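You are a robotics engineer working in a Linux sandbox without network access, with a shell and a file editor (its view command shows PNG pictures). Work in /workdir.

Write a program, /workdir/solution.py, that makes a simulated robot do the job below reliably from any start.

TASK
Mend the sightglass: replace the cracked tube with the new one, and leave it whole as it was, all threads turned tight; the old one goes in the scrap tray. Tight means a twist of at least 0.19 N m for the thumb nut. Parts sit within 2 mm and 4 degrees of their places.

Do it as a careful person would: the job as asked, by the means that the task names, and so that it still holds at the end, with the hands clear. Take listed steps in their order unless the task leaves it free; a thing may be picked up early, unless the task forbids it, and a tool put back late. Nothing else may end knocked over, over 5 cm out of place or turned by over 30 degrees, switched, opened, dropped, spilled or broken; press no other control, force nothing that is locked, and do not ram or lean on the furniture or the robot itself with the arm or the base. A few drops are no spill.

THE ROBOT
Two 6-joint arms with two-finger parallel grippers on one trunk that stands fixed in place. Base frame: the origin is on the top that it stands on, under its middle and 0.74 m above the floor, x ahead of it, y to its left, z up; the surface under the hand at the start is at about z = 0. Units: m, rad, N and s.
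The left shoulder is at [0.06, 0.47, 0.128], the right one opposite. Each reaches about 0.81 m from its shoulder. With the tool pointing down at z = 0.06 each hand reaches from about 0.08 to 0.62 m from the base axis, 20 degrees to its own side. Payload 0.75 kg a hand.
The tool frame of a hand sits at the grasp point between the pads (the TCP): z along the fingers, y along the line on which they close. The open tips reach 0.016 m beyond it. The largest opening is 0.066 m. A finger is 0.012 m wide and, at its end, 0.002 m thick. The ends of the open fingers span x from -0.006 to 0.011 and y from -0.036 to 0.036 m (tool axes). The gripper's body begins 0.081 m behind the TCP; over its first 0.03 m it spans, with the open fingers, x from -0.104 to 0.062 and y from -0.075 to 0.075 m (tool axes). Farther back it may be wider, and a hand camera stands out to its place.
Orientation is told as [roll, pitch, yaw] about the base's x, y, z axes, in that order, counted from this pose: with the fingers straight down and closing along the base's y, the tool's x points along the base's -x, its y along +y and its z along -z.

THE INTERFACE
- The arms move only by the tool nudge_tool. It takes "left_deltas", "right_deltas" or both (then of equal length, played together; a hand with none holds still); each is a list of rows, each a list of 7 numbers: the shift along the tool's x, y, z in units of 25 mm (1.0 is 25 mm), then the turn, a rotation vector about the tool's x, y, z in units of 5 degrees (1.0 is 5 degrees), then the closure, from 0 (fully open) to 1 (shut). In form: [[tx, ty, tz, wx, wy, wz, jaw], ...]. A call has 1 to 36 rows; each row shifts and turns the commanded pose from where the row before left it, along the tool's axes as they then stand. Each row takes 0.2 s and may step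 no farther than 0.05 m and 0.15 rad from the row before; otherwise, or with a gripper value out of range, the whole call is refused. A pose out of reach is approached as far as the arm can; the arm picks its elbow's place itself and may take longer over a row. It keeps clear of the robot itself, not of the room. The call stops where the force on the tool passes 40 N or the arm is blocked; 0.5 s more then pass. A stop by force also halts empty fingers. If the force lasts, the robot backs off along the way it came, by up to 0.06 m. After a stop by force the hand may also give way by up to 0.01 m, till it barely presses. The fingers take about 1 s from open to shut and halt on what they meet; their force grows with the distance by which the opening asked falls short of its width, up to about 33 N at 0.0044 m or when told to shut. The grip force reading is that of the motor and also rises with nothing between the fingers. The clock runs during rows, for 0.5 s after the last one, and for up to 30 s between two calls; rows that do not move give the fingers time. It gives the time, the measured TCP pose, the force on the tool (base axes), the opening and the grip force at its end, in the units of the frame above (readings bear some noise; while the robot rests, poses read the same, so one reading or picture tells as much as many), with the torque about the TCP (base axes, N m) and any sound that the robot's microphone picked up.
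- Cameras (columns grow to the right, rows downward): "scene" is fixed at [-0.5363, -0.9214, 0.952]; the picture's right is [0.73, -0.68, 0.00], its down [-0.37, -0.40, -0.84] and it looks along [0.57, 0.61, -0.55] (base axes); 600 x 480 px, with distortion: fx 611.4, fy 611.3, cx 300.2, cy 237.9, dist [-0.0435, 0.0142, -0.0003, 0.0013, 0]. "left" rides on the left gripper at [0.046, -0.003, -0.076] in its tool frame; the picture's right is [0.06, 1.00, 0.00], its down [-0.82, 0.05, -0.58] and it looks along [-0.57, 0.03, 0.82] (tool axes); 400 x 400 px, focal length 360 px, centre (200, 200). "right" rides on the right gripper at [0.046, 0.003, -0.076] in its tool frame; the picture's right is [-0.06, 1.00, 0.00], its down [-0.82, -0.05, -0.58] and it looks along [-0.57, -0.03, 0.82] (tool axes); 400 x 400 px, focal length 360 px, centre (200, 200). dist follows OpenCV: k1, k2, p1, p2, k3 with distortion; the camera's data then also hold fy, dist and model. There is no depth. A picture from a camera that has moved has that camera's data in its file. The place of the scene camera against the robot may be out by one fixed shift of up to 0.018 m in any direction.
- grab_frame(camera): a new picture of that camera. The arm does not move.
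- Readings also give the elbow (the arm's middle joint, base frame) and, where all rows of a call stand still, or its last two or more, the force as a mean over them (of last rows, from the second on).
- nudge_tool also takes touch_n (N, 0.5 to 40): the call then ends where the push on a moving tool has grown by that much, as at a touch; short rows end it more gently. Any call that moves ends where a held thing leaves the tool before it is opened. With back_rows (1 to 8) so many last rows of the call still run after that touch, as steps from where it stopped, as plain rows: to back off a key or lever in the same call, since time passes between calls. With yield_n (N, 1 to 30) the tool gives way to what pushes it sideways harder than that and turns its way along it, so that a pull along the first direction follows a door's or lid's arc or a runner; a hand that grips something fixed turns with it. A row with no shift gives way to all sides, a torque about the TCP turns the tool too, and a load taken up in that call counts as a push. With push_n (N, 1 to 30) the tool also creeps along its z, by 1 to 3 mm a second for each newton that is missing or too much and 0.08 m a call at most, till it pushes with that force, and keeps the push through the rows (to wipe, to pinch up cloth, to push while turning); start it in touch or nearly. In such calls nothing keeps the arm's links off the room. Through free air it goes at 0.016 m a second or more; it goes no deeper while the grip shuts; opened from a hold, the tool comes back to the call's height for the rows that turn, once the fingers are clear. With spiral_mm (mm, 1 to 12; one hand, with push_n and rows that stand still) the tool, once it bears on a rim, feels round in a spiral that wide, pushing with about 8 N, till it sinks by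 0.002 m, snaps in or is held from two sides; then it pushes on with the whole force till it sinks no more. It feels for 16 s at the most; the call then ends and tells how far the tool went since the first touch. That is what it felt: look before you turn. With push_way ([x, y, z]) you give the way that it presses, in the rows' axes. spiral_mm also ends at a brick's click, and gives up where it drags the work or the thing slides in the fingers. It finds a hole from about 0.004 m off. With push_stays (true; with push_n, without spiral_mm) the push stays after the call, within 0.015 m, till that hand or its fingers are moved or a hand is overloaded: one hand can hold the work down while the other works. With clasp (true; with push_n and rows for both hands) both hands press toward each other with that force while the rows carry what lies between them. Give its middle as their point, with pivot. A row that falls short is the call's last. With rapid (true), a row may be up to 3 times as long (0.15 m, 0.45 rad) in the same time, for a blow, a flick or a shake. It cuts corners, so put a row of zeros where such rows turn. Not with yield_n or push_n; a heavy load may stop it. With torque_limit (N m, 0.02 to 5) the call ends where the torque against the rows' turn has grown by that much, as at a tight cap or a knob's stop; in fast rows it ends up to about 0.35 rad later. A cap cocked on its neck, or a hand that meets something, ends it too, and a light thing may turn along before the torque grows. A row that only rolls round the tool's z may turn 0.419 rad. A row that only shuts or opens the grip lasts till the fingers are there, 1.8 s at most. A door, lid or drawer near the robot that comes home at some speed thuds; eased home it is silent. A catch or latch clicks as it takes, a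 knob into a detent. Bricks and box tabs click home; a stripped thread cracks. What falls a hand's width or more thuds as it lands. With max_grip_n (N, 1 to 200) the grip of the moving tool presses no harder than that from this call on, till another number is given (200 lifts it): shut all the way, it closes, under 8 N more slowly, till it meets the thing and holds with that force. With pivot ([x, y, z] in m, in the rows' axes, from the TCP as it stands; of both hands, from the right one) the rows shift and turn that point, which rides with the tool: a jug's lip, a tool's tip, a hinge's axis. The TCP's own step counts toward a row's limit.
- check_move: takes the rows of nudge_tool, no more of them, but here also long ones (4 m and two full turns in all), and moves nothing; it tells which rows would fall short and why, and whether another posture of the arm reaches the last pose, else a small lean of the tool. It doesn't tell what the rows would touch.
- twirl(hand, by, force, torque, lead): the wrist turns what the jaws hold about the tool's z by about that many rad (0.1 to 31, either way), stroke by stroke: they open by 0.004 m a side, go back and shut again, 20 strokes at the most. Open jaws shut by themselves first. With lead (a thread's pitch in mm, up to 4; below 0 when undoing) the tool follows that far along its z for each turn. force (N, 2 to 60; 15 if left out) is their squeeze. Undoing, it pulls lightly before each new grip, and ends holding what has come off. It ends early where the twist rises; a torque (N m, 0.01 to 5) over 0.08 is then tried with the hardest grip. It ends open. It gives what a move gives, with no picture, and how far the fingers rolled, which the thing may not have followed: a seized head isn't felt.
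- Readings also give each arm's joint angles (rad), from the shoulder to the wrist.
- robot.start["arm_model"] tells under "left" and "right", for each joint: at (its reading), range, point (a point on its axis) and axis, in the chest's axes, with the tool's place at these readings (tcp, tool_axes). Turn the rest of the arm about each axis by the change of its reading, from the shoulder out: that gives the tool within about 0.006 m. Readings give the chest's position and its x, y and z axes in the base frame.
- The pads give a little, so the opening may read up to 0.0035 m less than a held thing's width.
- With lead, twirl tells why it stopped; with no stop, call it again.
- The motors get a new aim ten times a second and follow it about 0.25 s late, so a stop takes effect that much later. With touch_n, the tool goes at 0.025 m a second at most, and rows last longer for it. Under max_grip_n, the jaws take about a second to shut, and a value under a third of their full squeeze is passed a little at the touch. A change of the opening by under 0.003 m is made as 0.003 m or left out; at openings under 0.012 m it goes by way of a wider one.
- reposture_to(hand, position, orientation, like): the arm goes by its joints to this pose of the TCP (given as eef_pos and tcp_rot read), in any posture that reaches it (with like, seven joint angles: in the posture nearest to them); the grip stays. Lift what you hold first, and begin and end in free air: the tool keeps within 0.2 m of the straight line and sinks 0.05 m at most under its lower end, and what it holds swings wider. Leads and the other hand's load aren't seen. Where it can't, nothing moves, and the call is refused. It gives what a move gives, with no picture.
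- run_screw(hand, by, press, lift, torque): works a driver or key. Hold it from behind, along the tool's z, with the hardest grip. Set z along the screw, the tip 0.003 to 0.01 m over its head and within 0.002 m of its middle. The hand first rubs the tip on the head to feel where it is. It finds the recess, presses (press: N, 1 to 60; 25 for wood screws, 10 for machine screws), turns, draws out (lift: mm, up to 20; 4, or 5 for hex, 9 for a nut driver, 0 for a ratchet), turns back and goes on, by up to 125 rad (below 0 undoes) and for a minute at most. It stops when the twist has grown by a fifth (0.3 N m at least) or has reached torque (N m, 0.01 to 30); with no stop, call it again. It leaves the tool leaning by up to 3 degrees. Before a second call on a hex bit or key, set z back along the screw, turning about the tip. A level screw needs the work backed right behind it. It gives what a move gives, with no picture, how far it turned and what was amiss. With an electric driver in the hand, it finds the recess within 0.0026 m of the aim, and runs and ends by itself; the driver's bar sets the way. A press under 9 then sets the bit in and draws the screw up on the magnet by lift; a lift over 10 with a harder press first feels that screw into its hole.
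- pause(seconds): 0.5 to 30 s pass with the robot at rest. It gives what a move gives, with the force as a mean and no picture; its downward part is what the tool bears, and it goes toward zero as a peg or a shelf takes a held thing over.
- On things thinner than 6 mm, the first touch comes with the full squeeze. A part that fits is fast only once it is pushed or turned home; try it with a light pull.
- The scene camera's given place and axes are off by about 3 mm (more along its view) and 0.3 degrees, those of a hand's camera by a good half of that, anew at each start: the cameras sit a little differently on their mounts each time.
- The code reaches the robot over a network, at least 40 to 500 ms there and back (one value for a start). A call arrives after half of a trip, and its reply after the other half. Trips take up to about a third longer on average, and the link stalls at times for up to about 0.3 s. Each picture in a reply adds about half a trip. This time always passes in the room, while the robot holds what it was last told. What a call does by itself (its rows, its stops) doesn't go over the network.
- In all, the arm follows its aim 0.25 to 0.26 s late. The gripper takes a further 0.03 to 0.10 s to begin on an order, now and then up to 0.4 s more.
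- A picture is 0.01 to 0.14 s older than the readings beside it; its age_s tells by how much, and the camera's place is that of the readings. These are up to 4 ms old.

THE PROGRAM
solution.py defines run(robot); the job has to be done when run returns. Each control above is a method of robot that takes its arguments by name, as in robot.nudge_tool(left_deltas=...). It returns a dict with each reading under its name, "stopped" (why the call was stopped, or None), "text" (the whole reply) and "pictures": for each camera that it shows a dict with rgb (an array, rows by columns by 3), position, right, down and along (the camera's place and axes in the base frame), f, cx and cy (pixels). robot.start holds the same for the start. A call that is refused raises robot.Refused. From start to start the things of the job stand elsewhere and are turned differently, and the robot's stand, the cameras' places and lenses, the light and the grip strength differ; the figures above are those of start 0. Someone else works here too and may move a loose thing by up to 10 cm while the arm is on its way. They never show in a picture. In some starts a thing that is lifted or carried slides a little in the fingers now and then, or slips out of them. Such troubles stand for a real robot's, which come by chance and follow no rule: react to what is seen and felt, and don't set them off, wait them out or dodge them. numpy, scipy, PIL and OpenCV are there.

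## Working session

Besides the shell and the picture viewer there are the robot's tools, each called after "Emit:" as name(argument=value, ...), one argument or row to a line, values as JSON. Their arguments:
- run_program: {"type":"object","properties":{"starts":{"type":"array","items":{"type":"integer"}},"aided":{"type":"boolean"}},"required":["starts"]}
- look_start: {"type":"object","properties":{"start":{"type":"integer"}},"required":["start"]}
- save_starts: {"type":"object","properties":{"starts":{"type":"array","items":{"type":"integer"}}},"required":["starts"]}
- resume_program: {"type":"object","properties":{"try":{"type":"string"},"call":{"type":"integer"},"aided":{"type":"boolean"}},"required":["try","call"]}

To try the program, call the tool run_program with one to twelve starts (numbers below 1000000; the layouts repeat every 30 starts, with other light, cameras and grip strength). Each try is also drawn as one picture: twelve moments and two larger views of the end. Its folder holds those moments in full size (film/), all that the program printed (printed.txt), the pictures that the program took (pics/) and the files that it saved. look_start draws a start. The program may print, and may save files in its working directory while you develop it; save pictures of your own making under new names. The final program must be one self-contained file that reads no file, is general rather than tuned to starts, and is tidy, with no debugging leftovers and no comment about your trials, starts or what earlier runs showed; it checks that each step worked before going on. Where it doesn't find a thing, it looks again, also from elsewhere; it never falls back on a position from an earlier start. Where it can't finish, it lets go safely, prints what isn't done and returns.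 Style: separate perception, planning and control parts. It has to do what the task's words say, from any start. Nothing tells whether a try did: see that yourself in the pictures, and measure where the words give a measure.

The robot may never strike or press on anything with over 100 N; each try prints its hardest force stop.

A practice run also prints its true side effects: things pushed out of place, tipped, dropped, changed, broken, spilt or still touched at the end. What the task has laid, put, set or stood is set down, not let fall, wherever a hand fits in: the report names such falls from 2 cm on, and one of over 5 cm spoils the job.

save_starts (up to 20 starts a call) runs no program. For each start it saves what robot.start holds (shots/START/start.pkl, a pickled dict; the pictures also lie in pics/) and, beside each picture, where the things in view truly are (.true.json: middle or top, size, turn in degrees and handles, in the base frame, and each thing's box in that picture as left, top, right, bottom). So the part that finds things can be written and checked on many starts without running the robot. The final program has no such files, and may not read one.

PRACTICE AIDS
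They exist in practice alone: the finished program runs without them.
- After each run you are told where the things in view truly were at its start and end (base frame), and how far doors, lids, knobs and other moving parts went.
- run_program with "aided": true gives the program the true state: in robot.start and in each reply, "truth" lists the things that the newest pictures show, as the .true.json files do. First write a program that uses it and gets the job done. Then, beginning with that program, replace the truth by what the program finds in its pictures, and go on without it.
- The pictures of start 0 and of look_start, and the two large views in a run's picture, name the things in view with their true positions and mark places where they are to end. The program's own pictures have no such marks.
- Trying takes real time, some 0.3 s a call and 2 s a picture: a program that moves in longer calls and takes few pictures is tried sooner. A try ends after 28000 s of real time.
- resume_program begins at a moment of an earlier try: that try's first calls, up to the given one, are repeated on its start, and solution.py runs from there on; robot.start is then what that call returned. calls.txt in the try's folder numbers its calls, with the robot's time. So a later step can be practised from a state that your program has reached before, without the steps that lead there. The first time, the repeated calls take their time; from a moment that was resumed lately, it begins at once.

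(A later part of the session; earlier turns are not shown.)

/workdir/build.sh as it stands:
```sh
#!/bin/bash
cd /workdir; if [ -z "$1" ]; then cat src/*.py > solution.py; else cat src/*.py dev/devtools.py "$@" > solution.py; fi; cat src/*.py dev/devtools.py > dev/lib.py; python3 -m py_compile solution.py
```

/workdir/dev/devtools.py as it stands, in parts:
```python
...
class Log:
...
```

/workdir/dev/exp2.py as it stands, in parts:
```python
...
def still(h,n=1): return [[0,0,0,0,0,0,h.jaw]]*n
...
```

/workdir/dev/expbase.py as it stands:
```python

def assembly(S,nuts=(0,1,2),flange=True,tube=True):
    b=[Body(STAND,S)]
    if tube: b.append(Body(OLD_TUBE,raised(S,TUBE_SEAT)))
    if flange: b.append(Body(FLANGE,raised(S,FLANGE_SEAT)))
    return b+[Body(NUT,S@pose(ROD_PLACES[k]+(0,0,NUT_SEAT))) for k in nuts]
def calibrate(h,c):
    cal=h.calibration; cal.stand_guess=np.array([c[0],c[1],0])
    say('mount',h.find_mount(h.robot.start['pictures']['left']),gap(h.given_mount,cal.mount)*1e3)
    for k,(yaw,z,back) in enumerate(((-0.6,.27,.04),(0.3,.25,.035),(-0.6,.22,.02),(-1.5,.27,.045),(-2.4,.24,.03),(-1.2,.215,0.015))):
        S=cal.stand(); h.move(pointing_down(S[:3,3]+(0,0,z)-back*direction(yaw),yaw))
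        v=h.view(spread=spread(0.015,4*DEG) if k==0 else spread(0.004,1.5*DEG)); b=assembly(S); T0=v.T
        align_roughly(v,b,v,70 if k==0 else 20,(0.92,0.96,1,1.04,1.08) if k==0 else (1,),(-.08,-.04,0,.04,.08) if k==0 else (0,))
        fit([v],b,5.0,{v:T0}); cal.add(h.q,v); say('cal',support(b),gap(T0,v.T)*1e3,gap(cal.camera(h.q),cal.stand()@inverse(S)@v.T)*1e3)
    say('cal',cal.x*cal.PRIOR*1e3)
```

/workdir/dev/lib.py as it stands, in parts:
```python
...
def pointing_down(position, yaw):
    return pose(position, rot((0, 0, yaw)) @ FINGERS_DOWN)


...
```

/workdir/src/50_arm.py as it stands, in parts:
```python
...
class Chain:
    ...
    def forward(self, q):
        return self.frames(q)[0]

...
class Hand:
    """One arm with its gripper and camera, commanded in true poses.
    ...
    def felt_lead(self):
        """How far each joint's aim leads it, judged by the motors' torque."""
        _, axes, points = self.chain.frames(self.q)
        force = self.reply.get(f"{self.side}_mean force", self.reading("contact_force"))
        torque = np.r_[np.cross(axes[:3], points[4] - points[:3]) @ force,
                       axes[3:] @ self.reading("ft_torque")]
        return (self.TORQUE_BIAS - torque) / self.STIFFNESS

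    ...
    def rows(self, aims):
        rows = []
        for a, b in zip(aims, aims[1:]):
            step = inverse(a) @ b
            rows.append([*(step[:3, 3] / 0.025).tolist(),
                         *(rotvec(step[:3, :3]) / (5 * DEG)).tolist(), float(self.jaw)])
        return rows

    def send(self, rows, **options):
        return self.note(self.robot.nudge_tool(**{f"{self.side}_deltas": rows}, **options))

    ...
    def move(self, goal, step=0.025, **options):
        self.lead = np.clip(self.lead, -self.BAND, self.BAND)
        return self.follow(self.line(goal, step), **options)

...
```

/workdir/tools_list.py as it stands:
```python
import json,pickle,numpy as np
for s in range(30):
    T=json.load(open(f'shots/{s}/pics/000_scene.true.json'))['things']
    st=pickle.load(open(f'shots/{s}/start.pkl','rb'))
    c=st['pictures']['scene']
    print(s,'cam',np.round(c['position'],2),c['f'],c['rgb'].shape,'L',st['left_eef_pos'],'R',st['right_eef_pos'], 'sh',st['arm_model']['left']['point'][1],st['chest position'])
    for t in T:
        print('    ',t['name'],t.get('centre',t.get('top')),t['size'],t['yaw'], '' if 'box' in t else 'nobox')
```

View /workdir/start0/pics/000_scene.png

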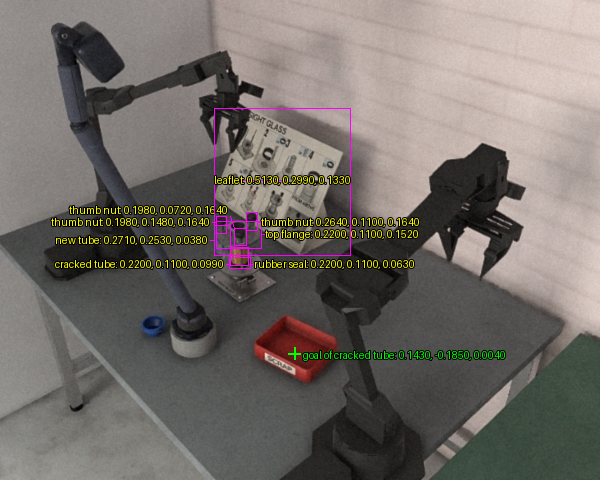

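```bash
cd /workdir; python3 tools_list.py | cut -c1-230; cat runs/008_start2/say.txt | cut -c1-260 | tail -40; ls runs/008_start2 runs/008_start2/*/ | head -60
```

```text
0 cam [-0.54 -0.92  0.95] 611.4 (480, 600, 3) L [0.2775, 0.2199, 0.3337] R [0.3006, -0.4699, 0.3263] sh [0.06, 0.47, 0.0] [-0.0001, -0.0002, 0.1282]
     rubber seal [0.22, 0.11, 0.063] [0.05, 0.05, 0.011] -90.0 
     new tube [0.271, 0.253, 0.038] [0.044, 0.044, 0.076] 127.0 
     top flange [0.22, 0.11, 0.152] [0.104, 0.104, 0.033] -90.0 
     thumb nut [0.264, 0.11, 0.164] [0.026, 0.026, 0.036] -90.0 
     thumb nut [0.198, 0.148, 0.164] [0.026, 0.026, 0.036] -90.0 
     thumb nut [0.198, 0.072, 0.164] [0.026, 0.026, 0.036] -90.0 
     cracked tube [0.22, 0.11, 0.099] [0.044, 0.044, 0.076] -90.0 
     scrap tray [0.143, -0.185, 0.004] [0.144, 0.114] -78.0 nobox
     leaflet [0.513, 0.299, 0.133] [0.42, 0.193, 0.265] -92.0 
1 cam [-0.14  0.14  1.13] 588.8 (480, 600, 3) L [0.3026, 0.29, 0.3331] R [0.3007, -0.4696, 0.3258] sh [0.06, 0.47, 0.0] [-0.0, -0.0, 0.1279]
     new tube [0.276, 0.314, 0.038] [0.044, 0.044, 0.076] -121.0 
     top flange [0.22, 0.11, 0.152] [0.104, 0.104, 0.033] -90.0 
     thumb nut [0.264, 0.11, 0.164] [0.026, 0.026, 0.036] -90.0 
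     thumb nut [0.198, 0.148, 0.164] [0.026, 0.026, 0.036] -90.0 
     thumb nut [0.198, 0.072, 0.164] [0.026, 0.026, 0.036] -90.0 
     cracked tube [0.22, 0.11, 0.099] [0.044, 0.044, 0.076] -90.0 
     scrap tray [0.287, -0.086, 0.004] [0.144, 0.114] -70.0 nobox
     leaflet [0.488, 0.256, 0.133] [0.42, 0.193, 0.265] -89.0 
2 cam [-0.15  0.15  1.11] 582.7 (480, 600, 3) L [0.3037, 0.2886, 0.3601] R [0.3002, -0.4699, 0.3263] sh [0.06, 0.47, 0.0] [0.0002, 0.0, 0.128]
     new tube [0.177, 0.252, 0.038] [0.044, 0.044, 0.076] 138.0 
     top flange [0.17, 0.11, 0.152] [0.104, 0.104, 0.033] -90.0 
     thumb nut [0.214, 0.11, 0.164] [0.026, 0.026, 0.036] -90.0 
     thumb nut [0.148, 0.148, 0.164] [0.026, 0.026, 0.036] -90.0 
     thumb nut [0.148, 0.072, 0.164] [0.026, 0.026, 0.036] -90.0 
     cracked tube [0.17, 0.11, 0.099] [0.044, 0.044, 0.076] -90.0 
     scrap tray [0.119, -0.193, 0.004] [0.144, 0.114] -103.0 nobox
     leaflet [0.454, 0.189, 0.133] [0.42, 0.193, 0.265] -87.0 
3 cam [-0.15 -0.01  1.18] 445.8 (480, 600, 3) L [0.2778, 0.2208, 0.3332] R [0.3004, -0.47, 0.3264] sh [0.06, 0.47, 0.0] [0.0001, 0.0001, 0.128]
     new tube [0.051, 0.316, 0.038] [0.044, 0.044, 0.076] 94.0 
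     top flange [0.17, 0.11, 0.152] [0.104, 0.104, 0.033] -90.0 
     thumb nut [0.214, 0.11, 0.164] [0.026, 0.026, 0.036] -90.0 
     thumb nut [0.148, 0.148, 0.164] [0.026, 0.026, 0.036] -90.0 
     thumb nut [0.148, 0.072, 0.164] [0.026, 0.026, 0.036] -90.0 
     cracked tube [0.17, 0.11, 0.099] [0.044, 0.044, 0.076] -90.0 
     scrap tray [0.336, -0.1, 0.004] [0.144, 0.114] -111.0 nobox
     leaflet [0.422, 0.431, 0.133] [0.42, 0.193, 0.265] -75.0 
4 cam [-0.15  0.18  1.13] 538.9 (480, 600, 3) L [0.271, 0.229, 0.3331] R [0.3005, -0.4701, 0.3263] sh [0.06, 0.47, 0.0] [0.0, 0.0, 0.1279]
     new tube [0.033, 0.313, 0.038] [0.044, 0.044, 0.076] 145.0 
     top flange [0.17, 0.11, 0.152] [0.104, 0.104, 0.033] -90.0 
     thumb nut [0.214, 0.11, 0.164] [0.026, 0.026, 0.036] -90.0 
     thumb nut [0.148, 0.148, 0.164] [0.026, 0.026, 0.036] -90.0 
     thumb nut [0.148, 0.072, 0.164] [0.026, 0.026, 0.036] -90.0 
     cracked tube [0.17, 0.11, 0.099] [0.044, 0.044, 0.076] -90.0 
     scrap tray [0.26, -0.135, 0.004] [0.144, 0.114] -85.0 nobox
     leaflet [0.424, 0.314, 0.133] [0.42, 0.193, 0.265] -77.0 
5 cam [-0.17  0.15  1.14] 512.7 (480, 600, 3) L [0.2837, 0.2129, 0.3332] R [0.3004, -0.47, 0.3267] sh [0.06, 0.47, 0.0] [0.0, 0.0, 0.128]
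     new tube [0.015, 0.102, 0.038] [0.044, 0.044, 0.076] 33.0 
     top flange [0.17, 0.11, 0.152] [0.104, 0.104, 0.033] -90.0 
     thumb nut [0.214, 0.11, 0.164] [0.026, 0.026, 0.036] -90.0 
     thumb nut [0.148, 0.148, 0.164] [0.026, 0.026, 0.036] -90.0 
     thumb nut [0.148, 0.072, 0.164] [0.026, 0.026, 0.036] -90.0 
     cracked tube [0.17, 0.11, 0.099] [0.044, 0.044, 0.076] -90.0 
     scrap tray [0.198, -0.226, 0.004] [0.144, 0.114] -66.0 nobox
     leaflet [0.453, 0.317, 0.133] [0.42, 0.193, 0.265] -81.0 
     scrap tray [0.198, -0.226, 0.02] [0.15, 0.12, 0.04] -66.0 
6 cam [-0.29 -0.54  1.  ] 518.4 (480, 600, 3) L [0.2741, 0.415, 0.3582] R [0.3002, -0.4701, 0.3262] sh [0.06, 0.47, 0.0] [0.0001, 0.0001, 0.128]
     rubber seal [0.12, 0.11, 0.063] [0.05, 0.05, 0.011] -90.0 
     new tube [0.13, 0.277, 0.038] [0.044, 0.044, 0.076] -169.0 
     top flange [0.12, 0.11, 0.152] [0.104, 0.104, 0.033] -90.0 
     thumb nut [0.164, 0.11, 0.164] [0.026, 0.026, 0.036] -90.0 
     thumb nut [0.098, 0.148, 0.164] [0.026, 0.026, 0.036] -90.0 
     thumb nut [0.098, 0.072, 0.164] [0.026, 0.026, 0.036] -90.0 
     cracked tube [0.12, 0.11, 0.099] [0.044, 0.044, 0.076] -90.0 
     scrap tray [0.013, -0.22, 0.004] [0.144, 0.114] -106.0 nobox
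     leaflet [0.433, 0.25, 0.133] [0.42, 0.193, 0.265] -88.0 
7 cam [-0.07  0.02  1.1 ] 571.5 (480, 600, 3) L [0.289, 0.2059, 0.3332] R [0.3004, -0.4699, 0.3266] sh [0.06, 0.47, 0.0] [0.0001, -0.0001, 0.128]
     new tube [0.082, 0.327, 0.038] [0.044, 0.044, 0.076] -100.0 
     top flange [0.17, 0.11, 0.152] [0.104, 0.104, 0.033] -90.0 
     thumb nut [0.214, 0.11, 0.164] [0.026, 0.026, 0.036] -90.0 
     thumb nut [0.148, 0.148, 0.164] [0.026, 0.026, 0.036] -90.0 
     thumb nut [0.148, 0.072, 0.164] [0.026, 0.026, 0.036] -90.0 
     cracked tube [0.17, 0.11, 0.099] [0.044, 0.044, 0.076] -90.0 
     scrap tray [0.293, -0.226, 0.004] [0.144, 0.114] -91.0 nobox
     leaflet [0.477, 0.177, 0.133] [0.42, 0.193, 0.265] -80.0 
     scrap tray [0.293, -0.226, 0.02] [0.15, 0.12, 0.04] -91.0 
8 cam [-0.1   0.02  1.16] 573.8 (480, 600, 3) L [0.268, 0.2317, 0.3334] R [0.3002, -0.4699, 0.3262] sh [0.06, 0.47, 0.0] [-0.0001, -0.0001, 0.1281]
     new tube [0.337, 0.201, 0.038] [0.044, 0.044, 0.076] -148.0 
     top flange [0.17, 0.11, 0.152] [0.104, 0.104, 0.033] -90.0 
     thumb nut [0.214, 0.11, 0.164] [0.026, 0.026, 0.036] -90.0 
     thumb nut [0.148, 0.148, 0.164] [0.026, 0.026, 0.036] -90.0 
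     thumb nut [0.148, 0.072, 0.164] [0.026, 0.026, 0.036] -90.0 
     cracked tube [0.17, 0.11, 0.099] [0.044, 0.044, 0.076] -90.0 
     scrap tray [0.267, -0.105, 0.004] [0.144, 0.114] -116.0 nobox
     leaflet [0.509, 0.208, 0.133] [0.42, 0.193, 0.265] -91.0 
9 cam [-0.56 -0.86  0.99] 611.4 (480, 600, 3) L [0.3125, 0.2791, 0.3337] R [0.3007, -0.47, 0.3262] sh [0.06, 0.47, 0.0] [0.0, 0.0001, 0.1281]
     rubber seal [0.17, 0.11, 0.063] [0.05, 0.05, 0.011] -90.0 
     new tube [0.264, 0.258, 0.038] [0.044, 0.044, 0.076] 98.0 
     top flange [0.17, 0.11, 0.152] [0.104, 0.104, 0.033] -90.0 
     thumb nut [0.214, 0.11, 0.164] [0.026, 0.026, 0.036] -90.0 
     thumb nut [0.148, 0.148, 0.164] [0.026, 0.026, 0.036] -90.0 
     thumb nut [0.148, 0.072, 0.164] [0.026, 0.026, 0.036] -90.0 
     cracked tube [0.17, 0.11, 0.099] [0.044, 0.044, 0.076] -90.0 
     scrap tray [0.294, -0.101, 0.004] [0.144, 0.114] -118.0 nobox
     leaflet [0.437, 0.353, 0.133] [0.42, 0.193, 0.265] -95.0 
10 cam [-0.18  0.11  1.12] 590.6 (480, 600, 3) L [0.2709, 0.1043, 0.3322] R [0.2769, -0.0868, 0.3312] sh [0.06, 0.47, 0.0] [-0.0, -0.0001, 0.1279]
     new tube [0.166, 0.231, 0.038] [0.044, 0.044, 0.076] 153.0 
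     top flange [0.17, 0.06, 0.152] [0.104, 0.104, 0.033] -90.0 
     thumb nut [0.214, 0.06, 0.164] [0.026, 0.026, 0.036] -90.0 
     thumb nut [0.148, 0.098, 0.164] [0.026, 0.026, 0.036] -90.0 
     thumb nut [0.148, 0.022, 0.164] [0.026, 0.026, 0.036] -90.0 
     cracked tube [0.17, 0.06, 0.099] [0.044, 0.044, 0.076] -90.0 
     scrap tray [0.083, -0.248, 0.004] [0.144, 0.114] -77.0 nobox
     leaflet [0.398, 0.253, 0.133] [0.42, 0.193, 0.265] -95.0 
     scrap tray [0.083, -0.248, 0.02] [0.15, 0.12, 0.04] -77.0 
11 cam [-0.15  0.09  1.21] 471.4 (480, 600, 3) L [0.2922, 0.3003, 0.3334] R [0.3005, -0.4702, 0.3262] sh [0.06, 0.47, 0.0] [-0.0, 0.0, 0.1279]
     new tube [0.122, 0.29, 0.038] [0.044, 0.044, 0.076] 110.0 
     top flange [0.17, 0.11, 0.152] [0.104, 0.104, 0.033] -90.0 
     thumb nut [0.214, 0.11, 0.164] [0.026, 0.026, 0.036] -90.0 
     thumb nut [0.148, 0.148, 0.164] [0.026, 0.026, 0.036] -90.0 
     thumb nut [0.148, 0.072, 0.164] [0.026, 0.026, 0.036] -90.0 
     cracked tube [0.17, 0.11, 0.099] [0.044, 0.044, 0.076] -90.0 
     scrap tray [0.247, -0.11, 0.004] [0.144, 0.114] -72.0 nobox
     leaflet [0.494, 0.353, 0.133] [0.42, 0.193, 0.265] -96.0 
12 cam [-0.14  0.15  1.1 ] 598.5 (480, 600, 3) L [0.2853, 0.2108, 0.3331] R [0.3004, -0.4702, 0.326] sh [0.06, 0.47, 0.0] [0.0001, -0.0, 0.1279]
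     new tube [0.177, 0.243, 0.038] [0.044, 0.044, 0.076] 141.0 
     top flange [0.17, 0.11, 0.152] [0.104, 0.104, 0.033] -90.0 
     thumb nut [0.214, 0.11, 0.164] [0.026, 0.026, 0.036] -90.0 
     thumb nut [0.148, 0.148, 0.164] [0.026, 0.026, 0.036] -90.0 
     thumb nut [0.148, 0.072, 0.164] [0.026, 0.026, 0.036] -90.0 
     cracked tube [0.17, 0.11, 0.099] [0.044, 0.044, 0.076] -90.0 
     scrap tray [0.325, -0.191, 0.004] [0.144, 0.114] -52.0 nobox
     leaflet [0.402, 0.268, 0.133] [0.42, 0.193, 0.265] -82.0 
     scrap tray [0.325, -0.191, 0.02] [0.15, 0.12, 0.04] -52.0 
13 cam [-0.36  0.72  0.85] 599.0 (480, 600, 3) L [0.2703, 0.2301, 0.3332] R [0.3001, -0.4699, 0.326] sh [0.06, 0.47, 0.0] [0.0001, 0.0001, 0.128]
     rubber seal [0.17, 0.11, 0.063] [0.05, 0.05, 0.011] -90.0 
     new tube [0.054, 0.109, 0.038] [0.044, 0.044, 0.076] 137.0 
     top flange [0.17, 0.11, 0.152] [0.104, 0.104, 0.033] -90.0 
     thumb nut [0.214, 0.11, 0.164] [0.026, 0.026, 0.036] -90.0 
     thumb nut [0.148, 0.148, 0.164] [0.026, 0.026, 0.036] -90.0 
     thumb nut [0.148, 0.072, 0.164] [0.026, 0.026, 0.036] -90.0 
     cracked tube [0.17, 0.11, 0.099] [0.044, 0.044, 0.076] -90.0 
     scrap tray [0.212, -0.172, 0.004] [0.144, 0.114] -71.0 nobox
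     leaflet [0.374, 0.402, 0.133] [0.42, 0.193, 0.265] -96.0 
     scrap tray [0.212, -0.172, 0.02] [0.15, 0.12, 0.04] -71.0 
14 cam [-0.13  0.15  1.08] 611.4 (480, 600, 3) L [0.2773, 0.2213, 0.3327] R [0.3002, -0.4701, 0.3261] sh [0.06, 0.47, 0.0] [0.0001, -0.0001, 0.128]
     new tube [0.132, 0.231, 0.038] [0.044, 0.044, 0.076] -91.0 
     top flange [0.17, 0.11, 0.152] [0.104, 0.104, 0.033] -90.0 
     thumb nut [0.214, 0.11, 0.164] [0.026, 0.026, 0.036] -90.0 
     thumb nut [0.148, 0.148, 0.164] [0.026, 0.026, 0.036] -90.0 
     thumb nut [0.148, 0.072, 0.164] [0.026, 0.026, 0.036] -90.0 
     cracked tube [0.17, 0.11, 0.099] [0.044, 0.044, 0.076] -90.0 
     scrap tray [0.3, -0.199, 0.004] [0.144, 0.114] -69.0 nobox
     leaflet [0.435, 0.189, 0.133] [0.42, 0.193, 0.265] -83.0 
     scrap tray [0.3, -0.199, 0.02] [0.15, 0.12, 0.04] -69.0 
15 cam [-1.06 -0.68  1.33] 611.4 (480, 600, 3) L [0.3104, 0.2812, 0.3565] R [0.3003, -0.4697, 0.3266] sh [0.06, 0.47, 0.0] [-0.0, -0.0, 0.128]
     rubber seal [0.17, 0.11, 0.063] [0.05, 0.05, 0.011] -90.0 
     new tube [0.248, 0.438, 0.038] [0.044, 0.044, 0.076] 176.0 
     top flange [0.17, 0.11, 0.152] [0.104, 0.104, 0.033] -90.0 
     thumb nut [0.214, 0.11, 0.164] [0.026, 0.026, 0.036] -90.0 
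     thumb nut [0.148, 0.148, 0.164] [0.026, 0.026, 0.036] -90.0 
     thumb nut [0.148, 0.072, 0.164] [0.026, 0.026, 0.036] -90.0 
     cracked tube [0.17, 0.11, 0.099] [0.044, 0.044, 0.076] -90.0 
     scrap tray [0.086, -0.194, 0.004] [0.144, 0.114] -64.0 nobox
     leaflet [0.437, 0.276, 0.133] [0.42, 0.193, 0.265] -108.0 
16 cam [-0.09  0.15  1.11] 611.4 (480, 600, 3) L [0.276, 0.0914, 0.3321] R [0.2894, -0.2047, 0.3335] sh [0.06, 0.47, 0.0] [-0.0001, 0.0001, 0.1279]
     new tube [0.324, 0.223, 0.038] [0.044, 0.044, 0.076] -162.0 
     top flange [0.17, 0.01, 0.152] [0.104, 0.104, 0.033] -90.0 
     thumb nut [0.214, 0.01, 0.164] [0.026, 0.026, 0.036] -90.0 
     thumb nut [0.148, 0.048, 0.164] [0.026, 0.026, 0.036] -90.0 
     thumb nut [0.148, -0.028, 0.164] [0.026, 0.026, 0.036] -90.0 
     cracked tube [0.17, 0.01, 0.099] [0.044, 0.044, 0.076] -90.0 
     scrap tray [0.135, -0.196, 0.004] [0.144, 0.114] -61.0 nobox
     scrap tray [0.135, -0.196, 0.02] [0.15, 0.12, 0.04] -61.0 
     leaflet [0.478, 0.268, 0.133] [0.42, 0.193, 0.265] -88.0 
17 cam [-0.2   0.06  1.1 ] 498.4 (480, 600, 3) L [0.2903, 0.3021, 0.3334] R [0.3009, -0.47, 0.3258] sh [0.06, 0.47, 0.0] [-0.0001, -0.0001, 0.1281]
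     new tube [0.189, 0.287, 0.038] [0.044, 0.044, 0.076] -165.0 
     top flange [0.17, 0.11, 0.152] [0.104, 0.104, 0.033] -90.0 
     thumb nut [0.214, 0.11, 0.164] [0.026, 0.026, 0.036] -90.0 
     thumb nut [0.148, 0.148, 0.164] [0.026, 0.026, 0.036] -90.0 
     thumb nut [0.148, 0.072, 0.164] [0.026, 0.026, 0.036] -90.0 
     cracked tube [0.17, 0.11, 0.099] [0.044, 0.044, 0.076] -90.0 
     scrap tray [0.324, -0.083, 0.004] [0.144, 0.114] -74.0 nobox
     leaflet [0.365, 0.287, 0.133] [0.42, 0.193, 0.265] -84.0 
18 cam [-0.38 -0.87  1.09] 611.4 (480, 600, 3) L [0.2834, 0.3083, 0.334] R [0.3004, -0.4701, 0.326] sh [0.06, 0.47, 0.0] [-0.0, -0.0001, 0.1282]
     rubber seal [0.12, 0.11, 0.063] [0.05, 0.05, 0.011] -90.0 
     new tube [0.065, 0.303, 0.038] [0.044, 0.044, 0.076] 127.0 
     top flange [0.12, 0.11, 0.152] [0.104, 0.104, 0.033] -90.0 
     thumb nut [0.164, 0.11, 0.164] [0.026, 0.026, 0.036] -90.0 
     thumb nut [0.098, 0.148, 0.164] [0.026, 0.026, 0.036] -90.0 
     thumb nut [0.098, 0.072, 0.164] [0.026, 0.026, 0.036] -90.0 
     cracked tube [0.12, 0.11, 0.099] [0.044, 0.044, 0.076] -90.0 
     scrap tray [0.261, -0.081, 0.004] [0.144, 0.114] -124.0 nobox
     leaflet [0.375, 0.312, 0.133] [0.42, 0.193, 0.265] -75.0 
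19 cam [-0.18 -0.25  1.16] 497.6 (480, 600, 3) L [0.2693, 0.2308, 0.3339] R [0.3003, -0.47, 0.3295] sh [0.06, 0.47, 0.0] [-0.0001, -0.0002, 0.1279]
     new tube [0.18, 0.397, 0.038] [0.044, 0.044, 0.076] 94.0 
     top flange [0.17, 0.11, 0.152] [0.104, 0.104, 0.033] -90.0 
     thumb nut [0.214, 0.11, 0.164] [0.026, 0.026, 0.036] -90.0 
     thumb nut [0.148, 0.148, 0.164] [0.026, 0.026, 0.036] -90.0 
     thumb nut [0.148, 0.072, 0.164] [0.026, 0.026, 0.036] -90.0 
     cracked tube [0.17, 0.11, 0.099] [0.044, 0.044, 0.076] -90.0 
     scrap tray [0.129, -0.194, 0.004] [0.144, 0.114] -79.0 nobox
     leaflet [0.38, 0.432, 0.133] [0.42, 0.193, 0.265] -79.0 
20 cam [-0.35  0.37  0.93] 560.2 (480, 600, 3) L [0.2996, 0.2927, 0.3334] R [0.3002, -0.4697, 0.3268] sh [0.06, 0.47, 0.0] [-0.0, -0.0001, 0.128]
     rubber seal [0.17, 0.11, 0.063] [0.05, 0.05, 0.011] -90.0 
     new tube [0.194, 0.357, 0.038] [0.044, 0.044, 0.076] 37.0 
     top flange [0.17, 0.11, 0.152] [0.104, 0.104, 0.033] -90.0 
     thumb nut [0.214, 0.11, 0.164] [0.026, 0.026, 0.036] -90.0 
     thumb nut [0.148, 0.148, 0.164] [0.026, 0.026, 0.036] -90.0 
     thumb nut [0.148, 0.072, 0.164] [0.026, 0.026, 0.036] -90.0 
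     cracked tube [0.17, 0.11, 0.099] [0.044, 0.044, 0.076] -90.0 
     scrap tray [0.219, -0.233, 0.004] [0.144, 0.114] -76.0 nobox
     leaflet [0.42, 0.268, 0.133] [0.42, 0.193, 0.265] -80.0 
     scrap tray [0.219, -0.233, 0.02] [0.15, 0.12, 0.04] -76.0 
21 cam [-0.21  0.16  1.14] 577.2 (480, 600, 3) L [0.2842, 0.3079, 0.3341] R [0.3002, -0.4701, 0.3267] sh [0.06, 0.47, 0.0] [-0.0, -0.0, 0.1281]
     new tube [0.166, 0.247, 0.038] [0.044, 0.044, 0.076] -177.0 
     top flange [0.17, 0.11, 0.152] [0.104, 0.104, 0.033] -90.0 
     thumb nut [0.214, 0.11, 0.164] [0.026, 0.026, 0.036] -90.0 
     thumb nut [0.148, 0.148, 0.164] [0.026, 0.026, 0.036] -90.0 
     thumb nut [0.148, 0.072, 0.164] [0.026, 0.026, 0.036] -90.0 
     cracked tube [0.17, 0.11, 0.099] [0.044, 0.044, 0.076] -90.0 
     scrap tray [0.261, -0.157, 0.004] [0.144, 0.114] -57.0 nobox
     leaflet [0.405, 0.292, 0.133] [0.42, 0.193, 0.265] -97.0 
     scrap tray [0.261, -0.157, 0.02] [0.15, 0.12, 0.04] -57.0 
22 cam [-1.18 -1.03  0.62] 611.4 (480, 600, 3) L [0.2713, 0.2284, 0.3339] R [0.3006, -0.47, 0.3257] sh [0.06, 0.47, 0.0] [0.0, 0.0002, 0.128]
     rubber seal [0.17, 0.11, 0.063] [0.05, 0.05, 0.011] -90.0 
     new tube [-0.006, 0.256, 0.038] [0.044, 0.044, 0.076] -114.0 
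     top flange [0.17, 0.11, 0.152] [0.104, 0.104, 0.033] -90.0 
     thumb nut [0.214, 0.11, 0.164] [0.026, 0.026, 0.036] -90.0 
     thumb nut [0.148, 0.148, 0.164] [0.026, 0.026, 0.036] -90.0 
     thumb nut [0.148, 0.072, 0.164] [0.026, 0.026, 0.036] -90.0 
     cracked tube [0.17, 0.11, 0.099] [0.044, 0.044, 0.076] -90.0 
     leaflet [0.413, 0.362, 0.133] [0.42, 0.193, 0.265] -96.0 
     scrap tray [0.317, -0.196, 0.02] [0.15, 0.12, 0.04] -51.0 
23 cam [-0.46  0.64  0.74] 529.0 (480, 600, 3) L [0.3055, 0.2863, 0.3334] R [0.3003, -0.4699, 0.3262] sh [0.06, 0.47, 0.0] [0.0, -0.0, 0.128]
     rubber seal [0.17, 0.11, 0.063] [0.05, 0.05, 0.011] -90.0 
     new tube [0.233, 0.245, 0.038] [0.044, 0.044, 0.076] -115.0 
     top flange [0.17, 0.11, 0.152] [0.104, 0.104, 0.033] -90.0 
     thumb nut [0.214, 0.11, 0.164] [0.026, 0.026, 0.036] -90.0 
     thumb nut [0.148, 0.148, 0.164] [0.026, 0.026, 0.036] -90.0 
     thumb nut [0.148, 0.072, 0.164] [0.026, 0.026, 0.036] -90.0 
     cracked tube [0.17, 0.11, 0.099] [0.044, 0.044, 0.076] -90.0 
     scrap tray [0.148, -0.211, 0.004] [0.144, 0.114] -86.0 nobox
     leaflet [0.406, 0.325, 0.133] [0.42, 0.193, 0.265] -90.0 
     scrap tray [0.148, -0.211, 0.02] [0.15, 0.12, 0.04] -86.0 
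24 cam [-0.28  0.24  1.47] 611.4 (480, 600, 3) L [0.2737, 0.0985, 0.3317] R [0.3006, -0.47, 0.3259] sh [0.06, 0.47, 0.0] [0.0, -0.0, 0.128]
     new tube [0.327, 0.037, 0.038] [0.044, 0.044, 0.076] -118.0 
     top flange [0.17, 0.06, 0.152] [0.104, 0.104, 0.033] -90.0 
     thumb nut [0.214, 0.06, 0.164] [0.026, 0.026, 0.036] -90.0 
     thumb nut [0.148, 0.098, 0.164] [0.026, 0.026, 0.036] -90.0 
     thumb nut [0.148, 0.022, 0.164] [0.026, 0.026, 0.036] -90.0 
     cracked tube [0.17, 0.06, 0.099] [0.044, 0.044, 0.076] -90.0 
     scrap tray [0.326, -0.267, 0.004] [0.144, 0.114] -113.0 nobox
     scrap tray [0.326, -0.267, 0.02] [0.15, 0.12, 0.04] -113.0 
     leaflet [0.471, 0.311, 0.133] [0.42, 0.193, 0.265] -86.0 
25 cam [-0.3  -0.6   0.85] 552.2 (480, 600, 3) L [0.2684, 0.2322, 0.3331] R [0.3002, -0.4698, 0.3261] sh [0.06, 0.47, 0.0] [-0.0001, 0.0, 0.128]
     rubber seal [0.22, 0.11, 0.063] [0.05, 0.05, 0.011] -90.0 
     new tube [0.292, 0.306, 0.038] [0.044, 0.044, 0.076] 10.0 
     top flange [0.22, 0.11, 0.152] [0.104, 0.104, 0.033] -90.0 
     thumb nut [0.264, 0.11, 0.164] [0.026, 0.026, 0.036] -90.0 
     thumb nut [0.198, 0.148, 0.164] [0.026, 0.026, 0.036] -90.0 
     thumb nut [0.198, 0.072, 0.164] [0.026, 0.026, 0.036] -90.0 
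     cracked tube [0.22, 0.11, 0.099] [0.044, 0.044, 0.076] -90.0 
     scrap tray [0.213, -0.079, 0.004] [0.144, 0.114] -85.0 nobox
     leaflet [0.503, 0.311, 0.133] [0.42, 0.193, 0.265] -85.0 
26 cam [-0.12 -0.24  1.14] 601.1 (480, 600, 3) L [0.2926, 0.2001, 0.3326] R [0.3008, -0.4701, 0.3264] sh [0.06, 0.47, 0.0] [-0.0, -0.0002, 0.128]
     new tube [0.128, 0.221, 0.038] [0.044, 0.044, 0.076] -178.0 
     top flange [0.12, 0.06, 0.152] [0.104, 0.104, 0.033] -90.0 
     thumb nut [0.164, 0.06, 0.164] [0.026, 0.026, 0.036] -90.0 
     thumb nut [0.098, 0.098, 0.164] [0.026, 0.026, 0.036] -90.0 
     thumb nut [0.098, 0.022, 0.164] [0.026, 0.026, 0.036] -90.0 
     cracked tube [0.12, 0.06, 0.099] [0.044, 0.044, 0.076] -90.0 
     scrap tray [0.197, -0.144, 0.004] [0.144, 0.114] -94.0 nobox
     leaflet [0.346, 0.306, 0.133] [0.42, 0.193, 0.265] -76.0 
27 cam [-0.17 -0.01  1.48] 611.4 (480, 600, 3) L [0.2937, 0.1982, 0.3328] R [0.3004, -0.47, 0.3266] sh [0.06, 0.47, 0.0] [0.0001, -0.0001, 0.1281]
     new tube [0.288, 0.275, 0.038] [0.044, 0.044, 0.076] 146.0 
     top flange [0.22, 0.11, 0.152] [0.104, 0.104, 0.033] -90.0 
     thumb nut [0.264, 0.11, 0.164] [0.026, 0.026, 0.036] -90.0 
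     thumb nut [0.198, 0.148, 0.164] [0.026, 0.026, 0.036] -90.0 
     thumb nut [0.198, 0.072, 0.164] [0.026, 0.026, 0.036] -90.0 
     cracked tube [0.22, 0.11, 0.099] [0.044, 0.044, 0.076] -90.0 
     scrap tray [0.246, -0.216, 0.004] [0.144, 0.114] -123.0 nobox
     leaflet [0.506, 0.252, 0.133] [0.42, 0.193, 0.265] -81.0 
     scrap tray [0.246, -0.216, 0.02] [0.15, 0.12, 0.04] -123.0 
28 cam [-0.29  0.02  1.47] 611.4 (480, 600, 3) L [0.2745, 0.2243, 0.3334] R [0.3005, -0.4699, 0.3263] sh [0.06, 0.47, 0.0] [0.0002, 0.0002, 0.1279]
     new tube [0.183, 0.305, 0.038] [0.044, 0.044, 0.076] -12.0 
     top flange [0.17, 0.11, 0.152] [0.104, 0.104, 0.033] -90.0 
     thumb nut [0.214, 0.11, 0.164] [0.026, 0.026, 0.036] -90.0 
     thumb nut [0.148, 0.148, 0.164] [0.026, 0.026, 0.036] -90.0 
     thumb nut [0.148, 0.072, 0.164] [0.026, 0.026, 0.036] -90.0 
     cracked tube [0.17, 0.11, 0.099] [0.044, 0.044, 0.076] -90.0 
     scrap tray [0.252, -0.155, 0.004] [0.144, 0.114] -124.0 nobox
     leaflet [0.463, 0.228, 0.133] [0.42, 0.193, 0.265] -92.0 
     scrap tray [0.252, -0.155, 0.02] [0.15, 0.12, 0.04] -124.0 
29 cam [-0.09 -0.2   1.14] 480.7 (480, 600, 3) L [0.3138, 0.2779, 0.3331] R [0.3005, -0.4699, 0.3263] sh [0.06, 0.47, 0.0] [-0.0001, -0.0, 0.128]
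     new tube [0.21, 0.479, 0.038] [0.044, 0.044, 0.076] -43.0 
     top flange [0.17, 0.11, 0.152] [0.104, 0.104, 0.033] -90.0 
     thumb nut [0.214, 0.11, 0.164] [0.026, 0.026, 0.036] -90.0 
     thumb nut [0.148, 0.148, 0.164] [0.026, 0.026, 0.036] -90.0 
     thumb nut [0.148, 0.072, 0.164] [0.026, 0.026, 0.036] -90.0 
     cracked tube [0.17, 0.11, 0.099] [0.044, 0.044, 0.076] -90.0 
     scrap tray [0.158, -0.096, 0.004] [0.144, 0.114] -116.0 nobox
     leaflet [0.445, 0.289, 0.133] [0.42, 0.193, 0.265] -74.0 
[0] mount 0.8503299721820148 [-0.26 -0.41 -1.79 -0.76 -1.58 -1.61]
[2] cal 0.7456927346480682 [  6.48   7.82   4.39   9.06  36.42 -66.37] [ 0.02 -0.01  0.03  0.06  0.14  0.01]
[4] cal 0.7521046980425616 [ 2.9   0.69  0.14  6.48  1.18 -3.87] [ 0.17  0.14  0.14  0.81  1.16 -1.9 ]
[6] cal 0.7487857837435609 [-0.07 -0.22  0.18  1.43  2.48  1.56] [-0.   -0.13  0.13  1.13  1.55  0.97]
[8] cal 0.7568071247483912 [ 0.91  0.43 -0.3  -0.85  3.04 -2.8 ] [ 0.49  0.25 -0.2  -0.68  1.53 -2.33]
[10] cal 0.7504095878908498 [-0.14  0.11  0.    1.65 -0.17 -0.3 ] [-0.04  0.02 -0.02  0.66 -0.04 -0.22]
[12] cal 0.7475240471685904 [ 0.51  0.81  0.09 -3.33  2.85 -0.43] [ 0.37  0.62  0.07 -2.85  2.54 -0.32]
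[12] cal [ -0.66  -6.48   0.13  35.49  28.11 -61.19  -2.88   0.22  -0.22  -0.31  -0.29   1.01  -2.56   0.38  -9.99  -2.     2.77]
[15] rolled t 22.5 p [138.21 147.89 208.61] yaw 117.3 tilt 0.6  w 0.036 g 0.1 F [0.7, -5.1, 0.7] T [0.17, -0.04, 0.01]  
[15] [ 1.34 -0.08  1.74 -0.04  1.47 -2.84]
[16] {'stopped': None, 'text': 'every row is in reach', 'every row is in reach': '', 'truth': [{'name': 'new tube', 'centre': [0.177, 0.252, 0.038], 'size': [0.044, 0.044, 0.076], 'yaw': 138.0, 'tilt': 0, 'foot_top_z': [0.0, 0.076]}, {'name': 'rubber seal', 'c
[30] down t 34.8 p [137.62 145.78 187.71] yaw 116.3 tilt 0.1 miss [-0.28 -0.26 -0.79 -0.09 -0.04 -0.33] w 0.036 g 0.1 F [-0.6, 1.8, -2.1] T [-0.14, -0.1, 0.02]  
[31] turned t 39.0 p [138.59 145.78 189.01] yaw 82.7 tilt 0.2 miss [  0.68  -0.26   0.51  -0.02  -0.2  -33.93] w 0.0245 g 33.0 F [-0.3, 1.6, -0.6] T [0.26, 0.19, -0.01]  
[32] pull t 39.8 p [138.39 145.69 189.12] yaw 82.7 tilt 0.2 miss [-0.2  -0.09  0.11  0.12 -0.01 -0.  ] w 0.0245 g 32.6 F [2.2, 0.7, -35.2] T [-0.47, -0.17, -0.05]  
[34] back t 44.4 p [136.8  146.07 189.27] yaw 117.1 tilt 0.4 miss [-1.11  0.03 -0.13  0.04  0.35  0.38] w 0.0353 g 0.1 F [0.3, -1.0, -2.4] T [-0.17, 0.01, 0.04]  
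[36] thumb nut [0.214, 0.11, 0.164] y-90.0 t0; thumb nut [0.148, 0.148, 0.165] y-124.0 t0; thumb nut [0.148, 0.072, 0.164] y-90.0 t0 19.45392107963562
[37] turned t 50.2 p [138.49 146.08 190.11] yaw 81.8 tilt 0.2 miss [  0.58   0.03   0.71   0.05  -0.17 -34.91] w 0.0245 g 33.0 F [0.5, -1.7, -0.3] T [0.0, 0.02, -0.07]  
[38] pull t 51.0 p [138.39 145.98 190.22] yaw 81.8 tilt 0.2 miss [-0.1 -0.1  0.1  0.   0.  -0. ] w 0.0245 g 33.4 F [1.5, 0.7, -30.9] T [-0.52, -0.3, -0.03]  
[40] back t 55.8 p [138.41 146.   190.29] yaw 116.0 tilt 0.3 miss [ 0.51 -0.05 -0.01 -0.04 -0.26 -0.63] w 0.0353 g 0.1 F [0.0, -1.9, 0.0] T [-0.18, -0.12, -0.01]  
[40] thumb nut [0.214, 0.11, 0.164] y-90.0 t0; thumb nut [0.148, 0.148, 0.166] y-158.0 t0; thumb nut [0.148, 0.072, 0.164] y-90.0 t0 24.771434783935547
[41] turned t 59.8 p [138.69 146.28 191.19] yaw 81.5 tilt 0.3 miss [  0.78   0.24   0.89  -0.05  -0.31 -35.14] w 0.0241 g 33.0 F [1.5, -4.2, 6.8] T [0.33, 0.07, -0.01]  
[42] pull t 60.6 p [138.49 146.3  191.7 ] yaw 81.8 tilt 0.3 miss [-0.2   0.01  0.51  0.13 -0.01  0.22] w 0.0241 g 33.0 F [2.5, -4.1, -34.1] T [-0.45, -0.07, -0.08]  
[44] back t 65.2 p [138.39 147.51 193.97] yaw 116.4 tilt 0.3 miss [ 0.48  1.47  2.77 -0.08 -0.29 -0.31] w 0.0364 g 0.0 F [0.5, -4.9, -0.3] T [0.22, -0.03, 0.01]  
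[47] thumb nut [0.214, 0.11, 0.164] y-90.0 t0; thumb nut [0.148, 0.148, 0.167] y169.0 t0; thumb nut [0.148, 0.072, 0.164] y-90.0 t0 31.064531087875366
[48] turned t 71.6 p [138.77 146.6  192.79] yaw 82.6 tilt 0.3 miss [  0.87   0.55   1.59  -0.    -0.31 -34.06] w 0.0245 g 32.7 F [1.0, 1.4, 0.9] T [-0.02, -0.02, -0.08]  
[49] pull t 72.6 p [138.57 146.59 193.  ] yaw 82.7 tilt 0.2 miss [-0.2  -0.    0.22  0.01  0.11  0.11] w 0.0245 g 33.4 F [-0.1, 3.1, -34.4] T [-0.43, -0.28, -0.02]  
[51] back t 77.2 p [139.37 146.28 193.47] yaw 117.1 tilt 0.4 miss [ 1.46  0.24  1.37 -0.32 -0.18  0.38] w 0.0364 g 0.1 F [-0.8, -1.1, -1.1] T [0.09, 0.0, 0.02]  
[54] thumb nut [0.214, 0.11, 0.164] y-90.0 t0; thumb nut [0.148, 0.148, 0.167] y135.0 t0; thumb nut [0.148, 0.072, 0.164] y-90.0 t0 35.32625889778137
[55] turned t 83.6 p [138.67 146.   194.17] yaw 82.3 tilt 0.5 miss [  0.77  -0.04   2.07  -0.3   -0.37 -34.35] w 0.0245 g 32.9 F [0.6, 0.4, 0.3] T [-0.01, -0.14, -0.05]  
[56] pull t 84.4 p [138.37 146.   194.39] yaw 82.5 tilt 0.4 miss [-0.31 -0.    0.22  0.07  0.11  0.22] w 0.0241 g 33.4 F [-0.8, 3.4, -33.2] T [-0.55, -0.32, -0.1]  
[58] back t 89.0 p [139.46 145.98 194.97] yaw 117.3 tilt 0.5 miss [ 1.55 -0.07  1.97 -0.5  -0.09  0.6 ] w 0.0364 g 0.1 F [0.8, -5.8, 1.5] T [0.21, 0.12, 0.03]  
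[60] thumb nut [0.214, 0.11, 0.164] y-90.0 t0; thumb nut [0.148, 0.148, 0.168] y102.0 t0; thumb nut [0.148, 0.072, 0.164] y-90.0 t0 39.123576164245605
[61] turned t 94.6 p [138.68 146.71 194.76] yaw 81.6 tilt 0.5 miss [  0.77   0.67   1.76  -0.12  -0.5  -35.04] w 0.0245 g 33.4 F [0.1, 2.1, 0.3] T [-0.11, -0.19, -0.03]  
[62] pull t 95.4 p [138.39 146.74 194.95] yaw 81.6 tilt 0.6 miss [-0.29  0.02  0.19  0.11 -0.13 -0.  ] w 0.0245 g 32.8 F [0.4, 2.1, -29.4] T [-0.39, -0.15, -0.05]  
[64] back t 100.0 p [139.31 145.94 195.49] yaw 116.0 tilt 0.9 miss [ 1.4  -0.1   1.59 -0.5  -0.72 -0.63] w 0.0353 g 0.2 F [1.8, -6.3, 0.0] T [0.12, 0.05, -0.01]  
[69] thumb nut [0.214, 0.11, 0.164] y-90.0 t0; thumb nut [0.148, 0.148, 0.169] y68.0 t0; thumb nut [0.148, 0.072, 0.164] y-90.0 t0 43.63746094703674
[70] turned t 108.2 p [138.56 146.3  194.13] yaw 83.0 tilt 0.1 miss [  0.65   0.25   0.23   0.13  -0.04 -33.68] w 0.0245 g 32.6 F [0.9, -2.8, 2.0] T [0.25, -0.03, -0.02]  
[71] pull t 109.0 p [138.13 147.75 201.71] yaw 83.1 tilt 0.3 miss [-0.43  1.45  7.58  0.06 -0.11  0.07] w 0.0245 g 33.1 F [0.9, -0.5, -6.6] T [-0.24, -0.04, -0.01]  
[74] up t 109.9 p [136.86 148.88 223.09] yaw 82.9 tilt 0.2  w 0.0245 g 33.0 F [0.4, -0.6, -5.0] T [-0.2, -0.09, 0.0]  
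[74] thumb nut [0.214, 0.11, 0.164] y-90.0 t0; thumb nut [0.147, 0.15, 0.2] y34.0 t0; thumb nut [0.148, 0.072, 0.164] y-90.0 t0
runs/008_start2:
calls.txt
film
film.png
log.pkl
pics
printed.txt
say.txt
solution.py

runs/008_start2/film/:
00_0s.png
01_11s.png
02_22s.png
03_28s.png
04_39s.png
05_50s.png
06_61s.png
07_73s.png
08_84s.png
09_89s.png
10_100s.png
11_110s.png

runs/008_start2/pics/:
000_left.json
000_left.png
000_right.json
000_right.png
000_scene.json
000_scene.png
002_left.json
002_left.png
005_left.json
005_left.png
007_left.json
007_left.png
010_left.json
010_left.png
012_left.json
012_left.png
015_left.json
015_left.png
091_left.json
091_left.png
093_left.json
093_left.png
```

```bash
cd /workdir; cat dev/mont.py; python3 dev/mont.py /tmp/m.png 3 1.2 runs/008_start2/pics/002_left.png runs/008_start2/pics/010_left.png runs/008_start2/pics/093_left.png runs/008_start2/pics/000_left.png runs/008_start2/pics/012_left.png runs/008_start2/pics/091_left.png; head -20 runs/008_start2/calls.txt | cut -c1-200
```

```text
import sys
from PIL import Image
def mont(files,out,cols=3,scale=1.5):
    ims=[Image.open(f).convert('RGB') for f in files]
    ims=[i.resize((int(i.width*scale),int(i.height*scale)),Image.BICUBIC) for i in ims]
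    w=max(i.width for i in ims);h=max(i.height for i in ims)
    W=Image.new('RGB',(w*min(cols,len(ims)),h*((len(ims)+cols-1)//cols)))
    for k,i in enumerate(ims): W.paste(i,((k%cols)*w,(k//cols)*h))
    W.save(out)
if __name__=='__main__':
    mont(sys.argv[4:],sys.argv[1],int(sys.argv[2]),float(sys.argv[3]))
1 2.8 s nudge_tool
2 2.9 s grab_frame
3 5.7 s nudge_tool
4 5.8 s grab_frame
5 8.3 s nudge_tool
6 8.4 s grab_frame
7 11.2 s nudge_tool
8 11.3 s grab_frame
9 14.1 s nudge_tool
10 14.2 s grab_frame
11 17.3 s nudge_tool
12 17.4 s grab_frame
13 19.3 s nudge_tool
14 20.3 s nudge_tool
15 22.5 s nudge_tool
16 22.6 s check_move
17 23.4 s nudge_tool
18 24.2 s nudge_tool
19 25.0 s nudge_tool
20 25.8 s nudge_tool
```

View /tmp/m.png

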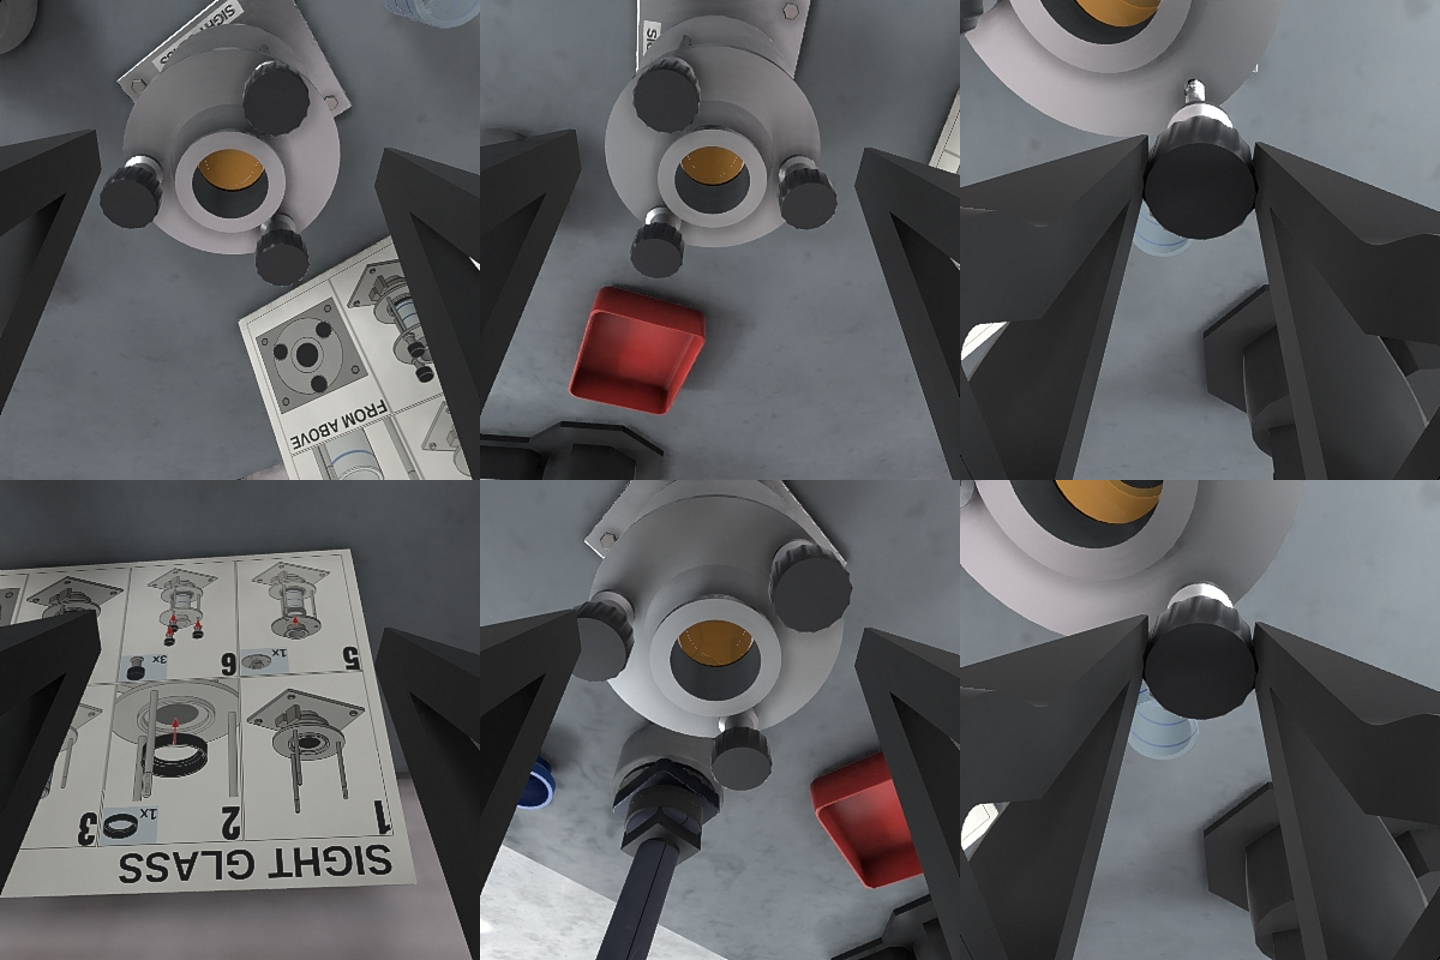

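```bash
cd /workdir; cat > dev/exp3.py <<'EOF'
def run(robot):
    global _log
    robot=_log=Log(robot)
    h=Hand(robot,'left')
    h.move(pointing_down((0.17,0.11,0.25),-0.8))
    aim=h.q+h.lead-h.SAG; data=[]
    def go(d,n=1,extra=0):
        nonlocal aim
        h.send(h.rows([h.chain.forward(aim+d*k/n) for k in range(n+1)])+still(h,extra)); aim=aim+d
        data.append((aim.copy(),h.q.copy(),h.felt_lead(),n,extra,h.reply['t']))
    B=np.array([1,3,2,2,2,2])*1e-3
    for s in (1,-1,1):
        for k in range(22): go(s*B)
    for s in (-1,1):
        for k in range(10): go(s*B*2.5)
    for k in range(3): go(0*B)
    rng=np.random.default_rng(0)
    for k in range(40): go(B*rng.normal(size=6)*6,n=int(rng.integers(1,5)))
    for k in range(8):
        go(B*rng.normal(size=6)*20,n=6); go(0*B)
    pickle.dump(data,open('fr.pkl','wb'))
EOF
sed -n '/^def roll_rows/,/^def run/p' dev/exp2.py | head -n -1 >> dev/expbase.py; ./build.sh dev/expbase.py dev/exp3.py; cat dev/plot.py
```

```text
import numpy as np,cv2
COL=[(200,0,0),(0,140,0),(0,0,220),(0,140,200),(160,0,160),(0,0,0)]
def panel(series,title='',w=280,h=240,line=False):
    im=np.full((h,w,3),255,np.uint8); X=np.concatenate([s[0] for s in series]);Y=np.concatenate([s[1] for s in series])
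    x0,x1,y0,y1=X.min(),X.max()+1e-9,Y.min(),Y.max()+1e-9
    f=lambda x,y:(int(10+(x-x0)/(x1-x0)*(w-20)),int(h-20-(y-y0)/(y1-y0)*(h-45)))
    cv2.line(im,f(x0,0),f(x1,0),(200,200,200));cv2.line(im,f(0,y0),f(0,y1),(200,200,200));cv2.rectangle(im,(0,0),(w-1,h-1),(0,0,0))
    for k,(x,y) in enumerate(series):
        P=[f(a,b) for a,b in zip(x,y)]
        for p in P: cv2.circle(im,p,2,COL[k%6],-1)
        if line: cv2.polylines(im,[np.array(P)],False,COL[k%6])
    cv2.putText(im,'%s y %.3g..%.3g'%(title,y0,y1),(4,14),0,.42,(0,0,0));cv2.putText(im,'x %.3g..%.3g'%(x0,x1),(4,h-4),0,.42,(0,0,0)); return im
def grid(P,cols,path):
    while len(P)%cols: P.append(P[0]*0+255)
    cv2.imwrite(path,np.vstack([np.hstack(P[i:i+cols]) for i in range(0,len(P),cols)]))
```

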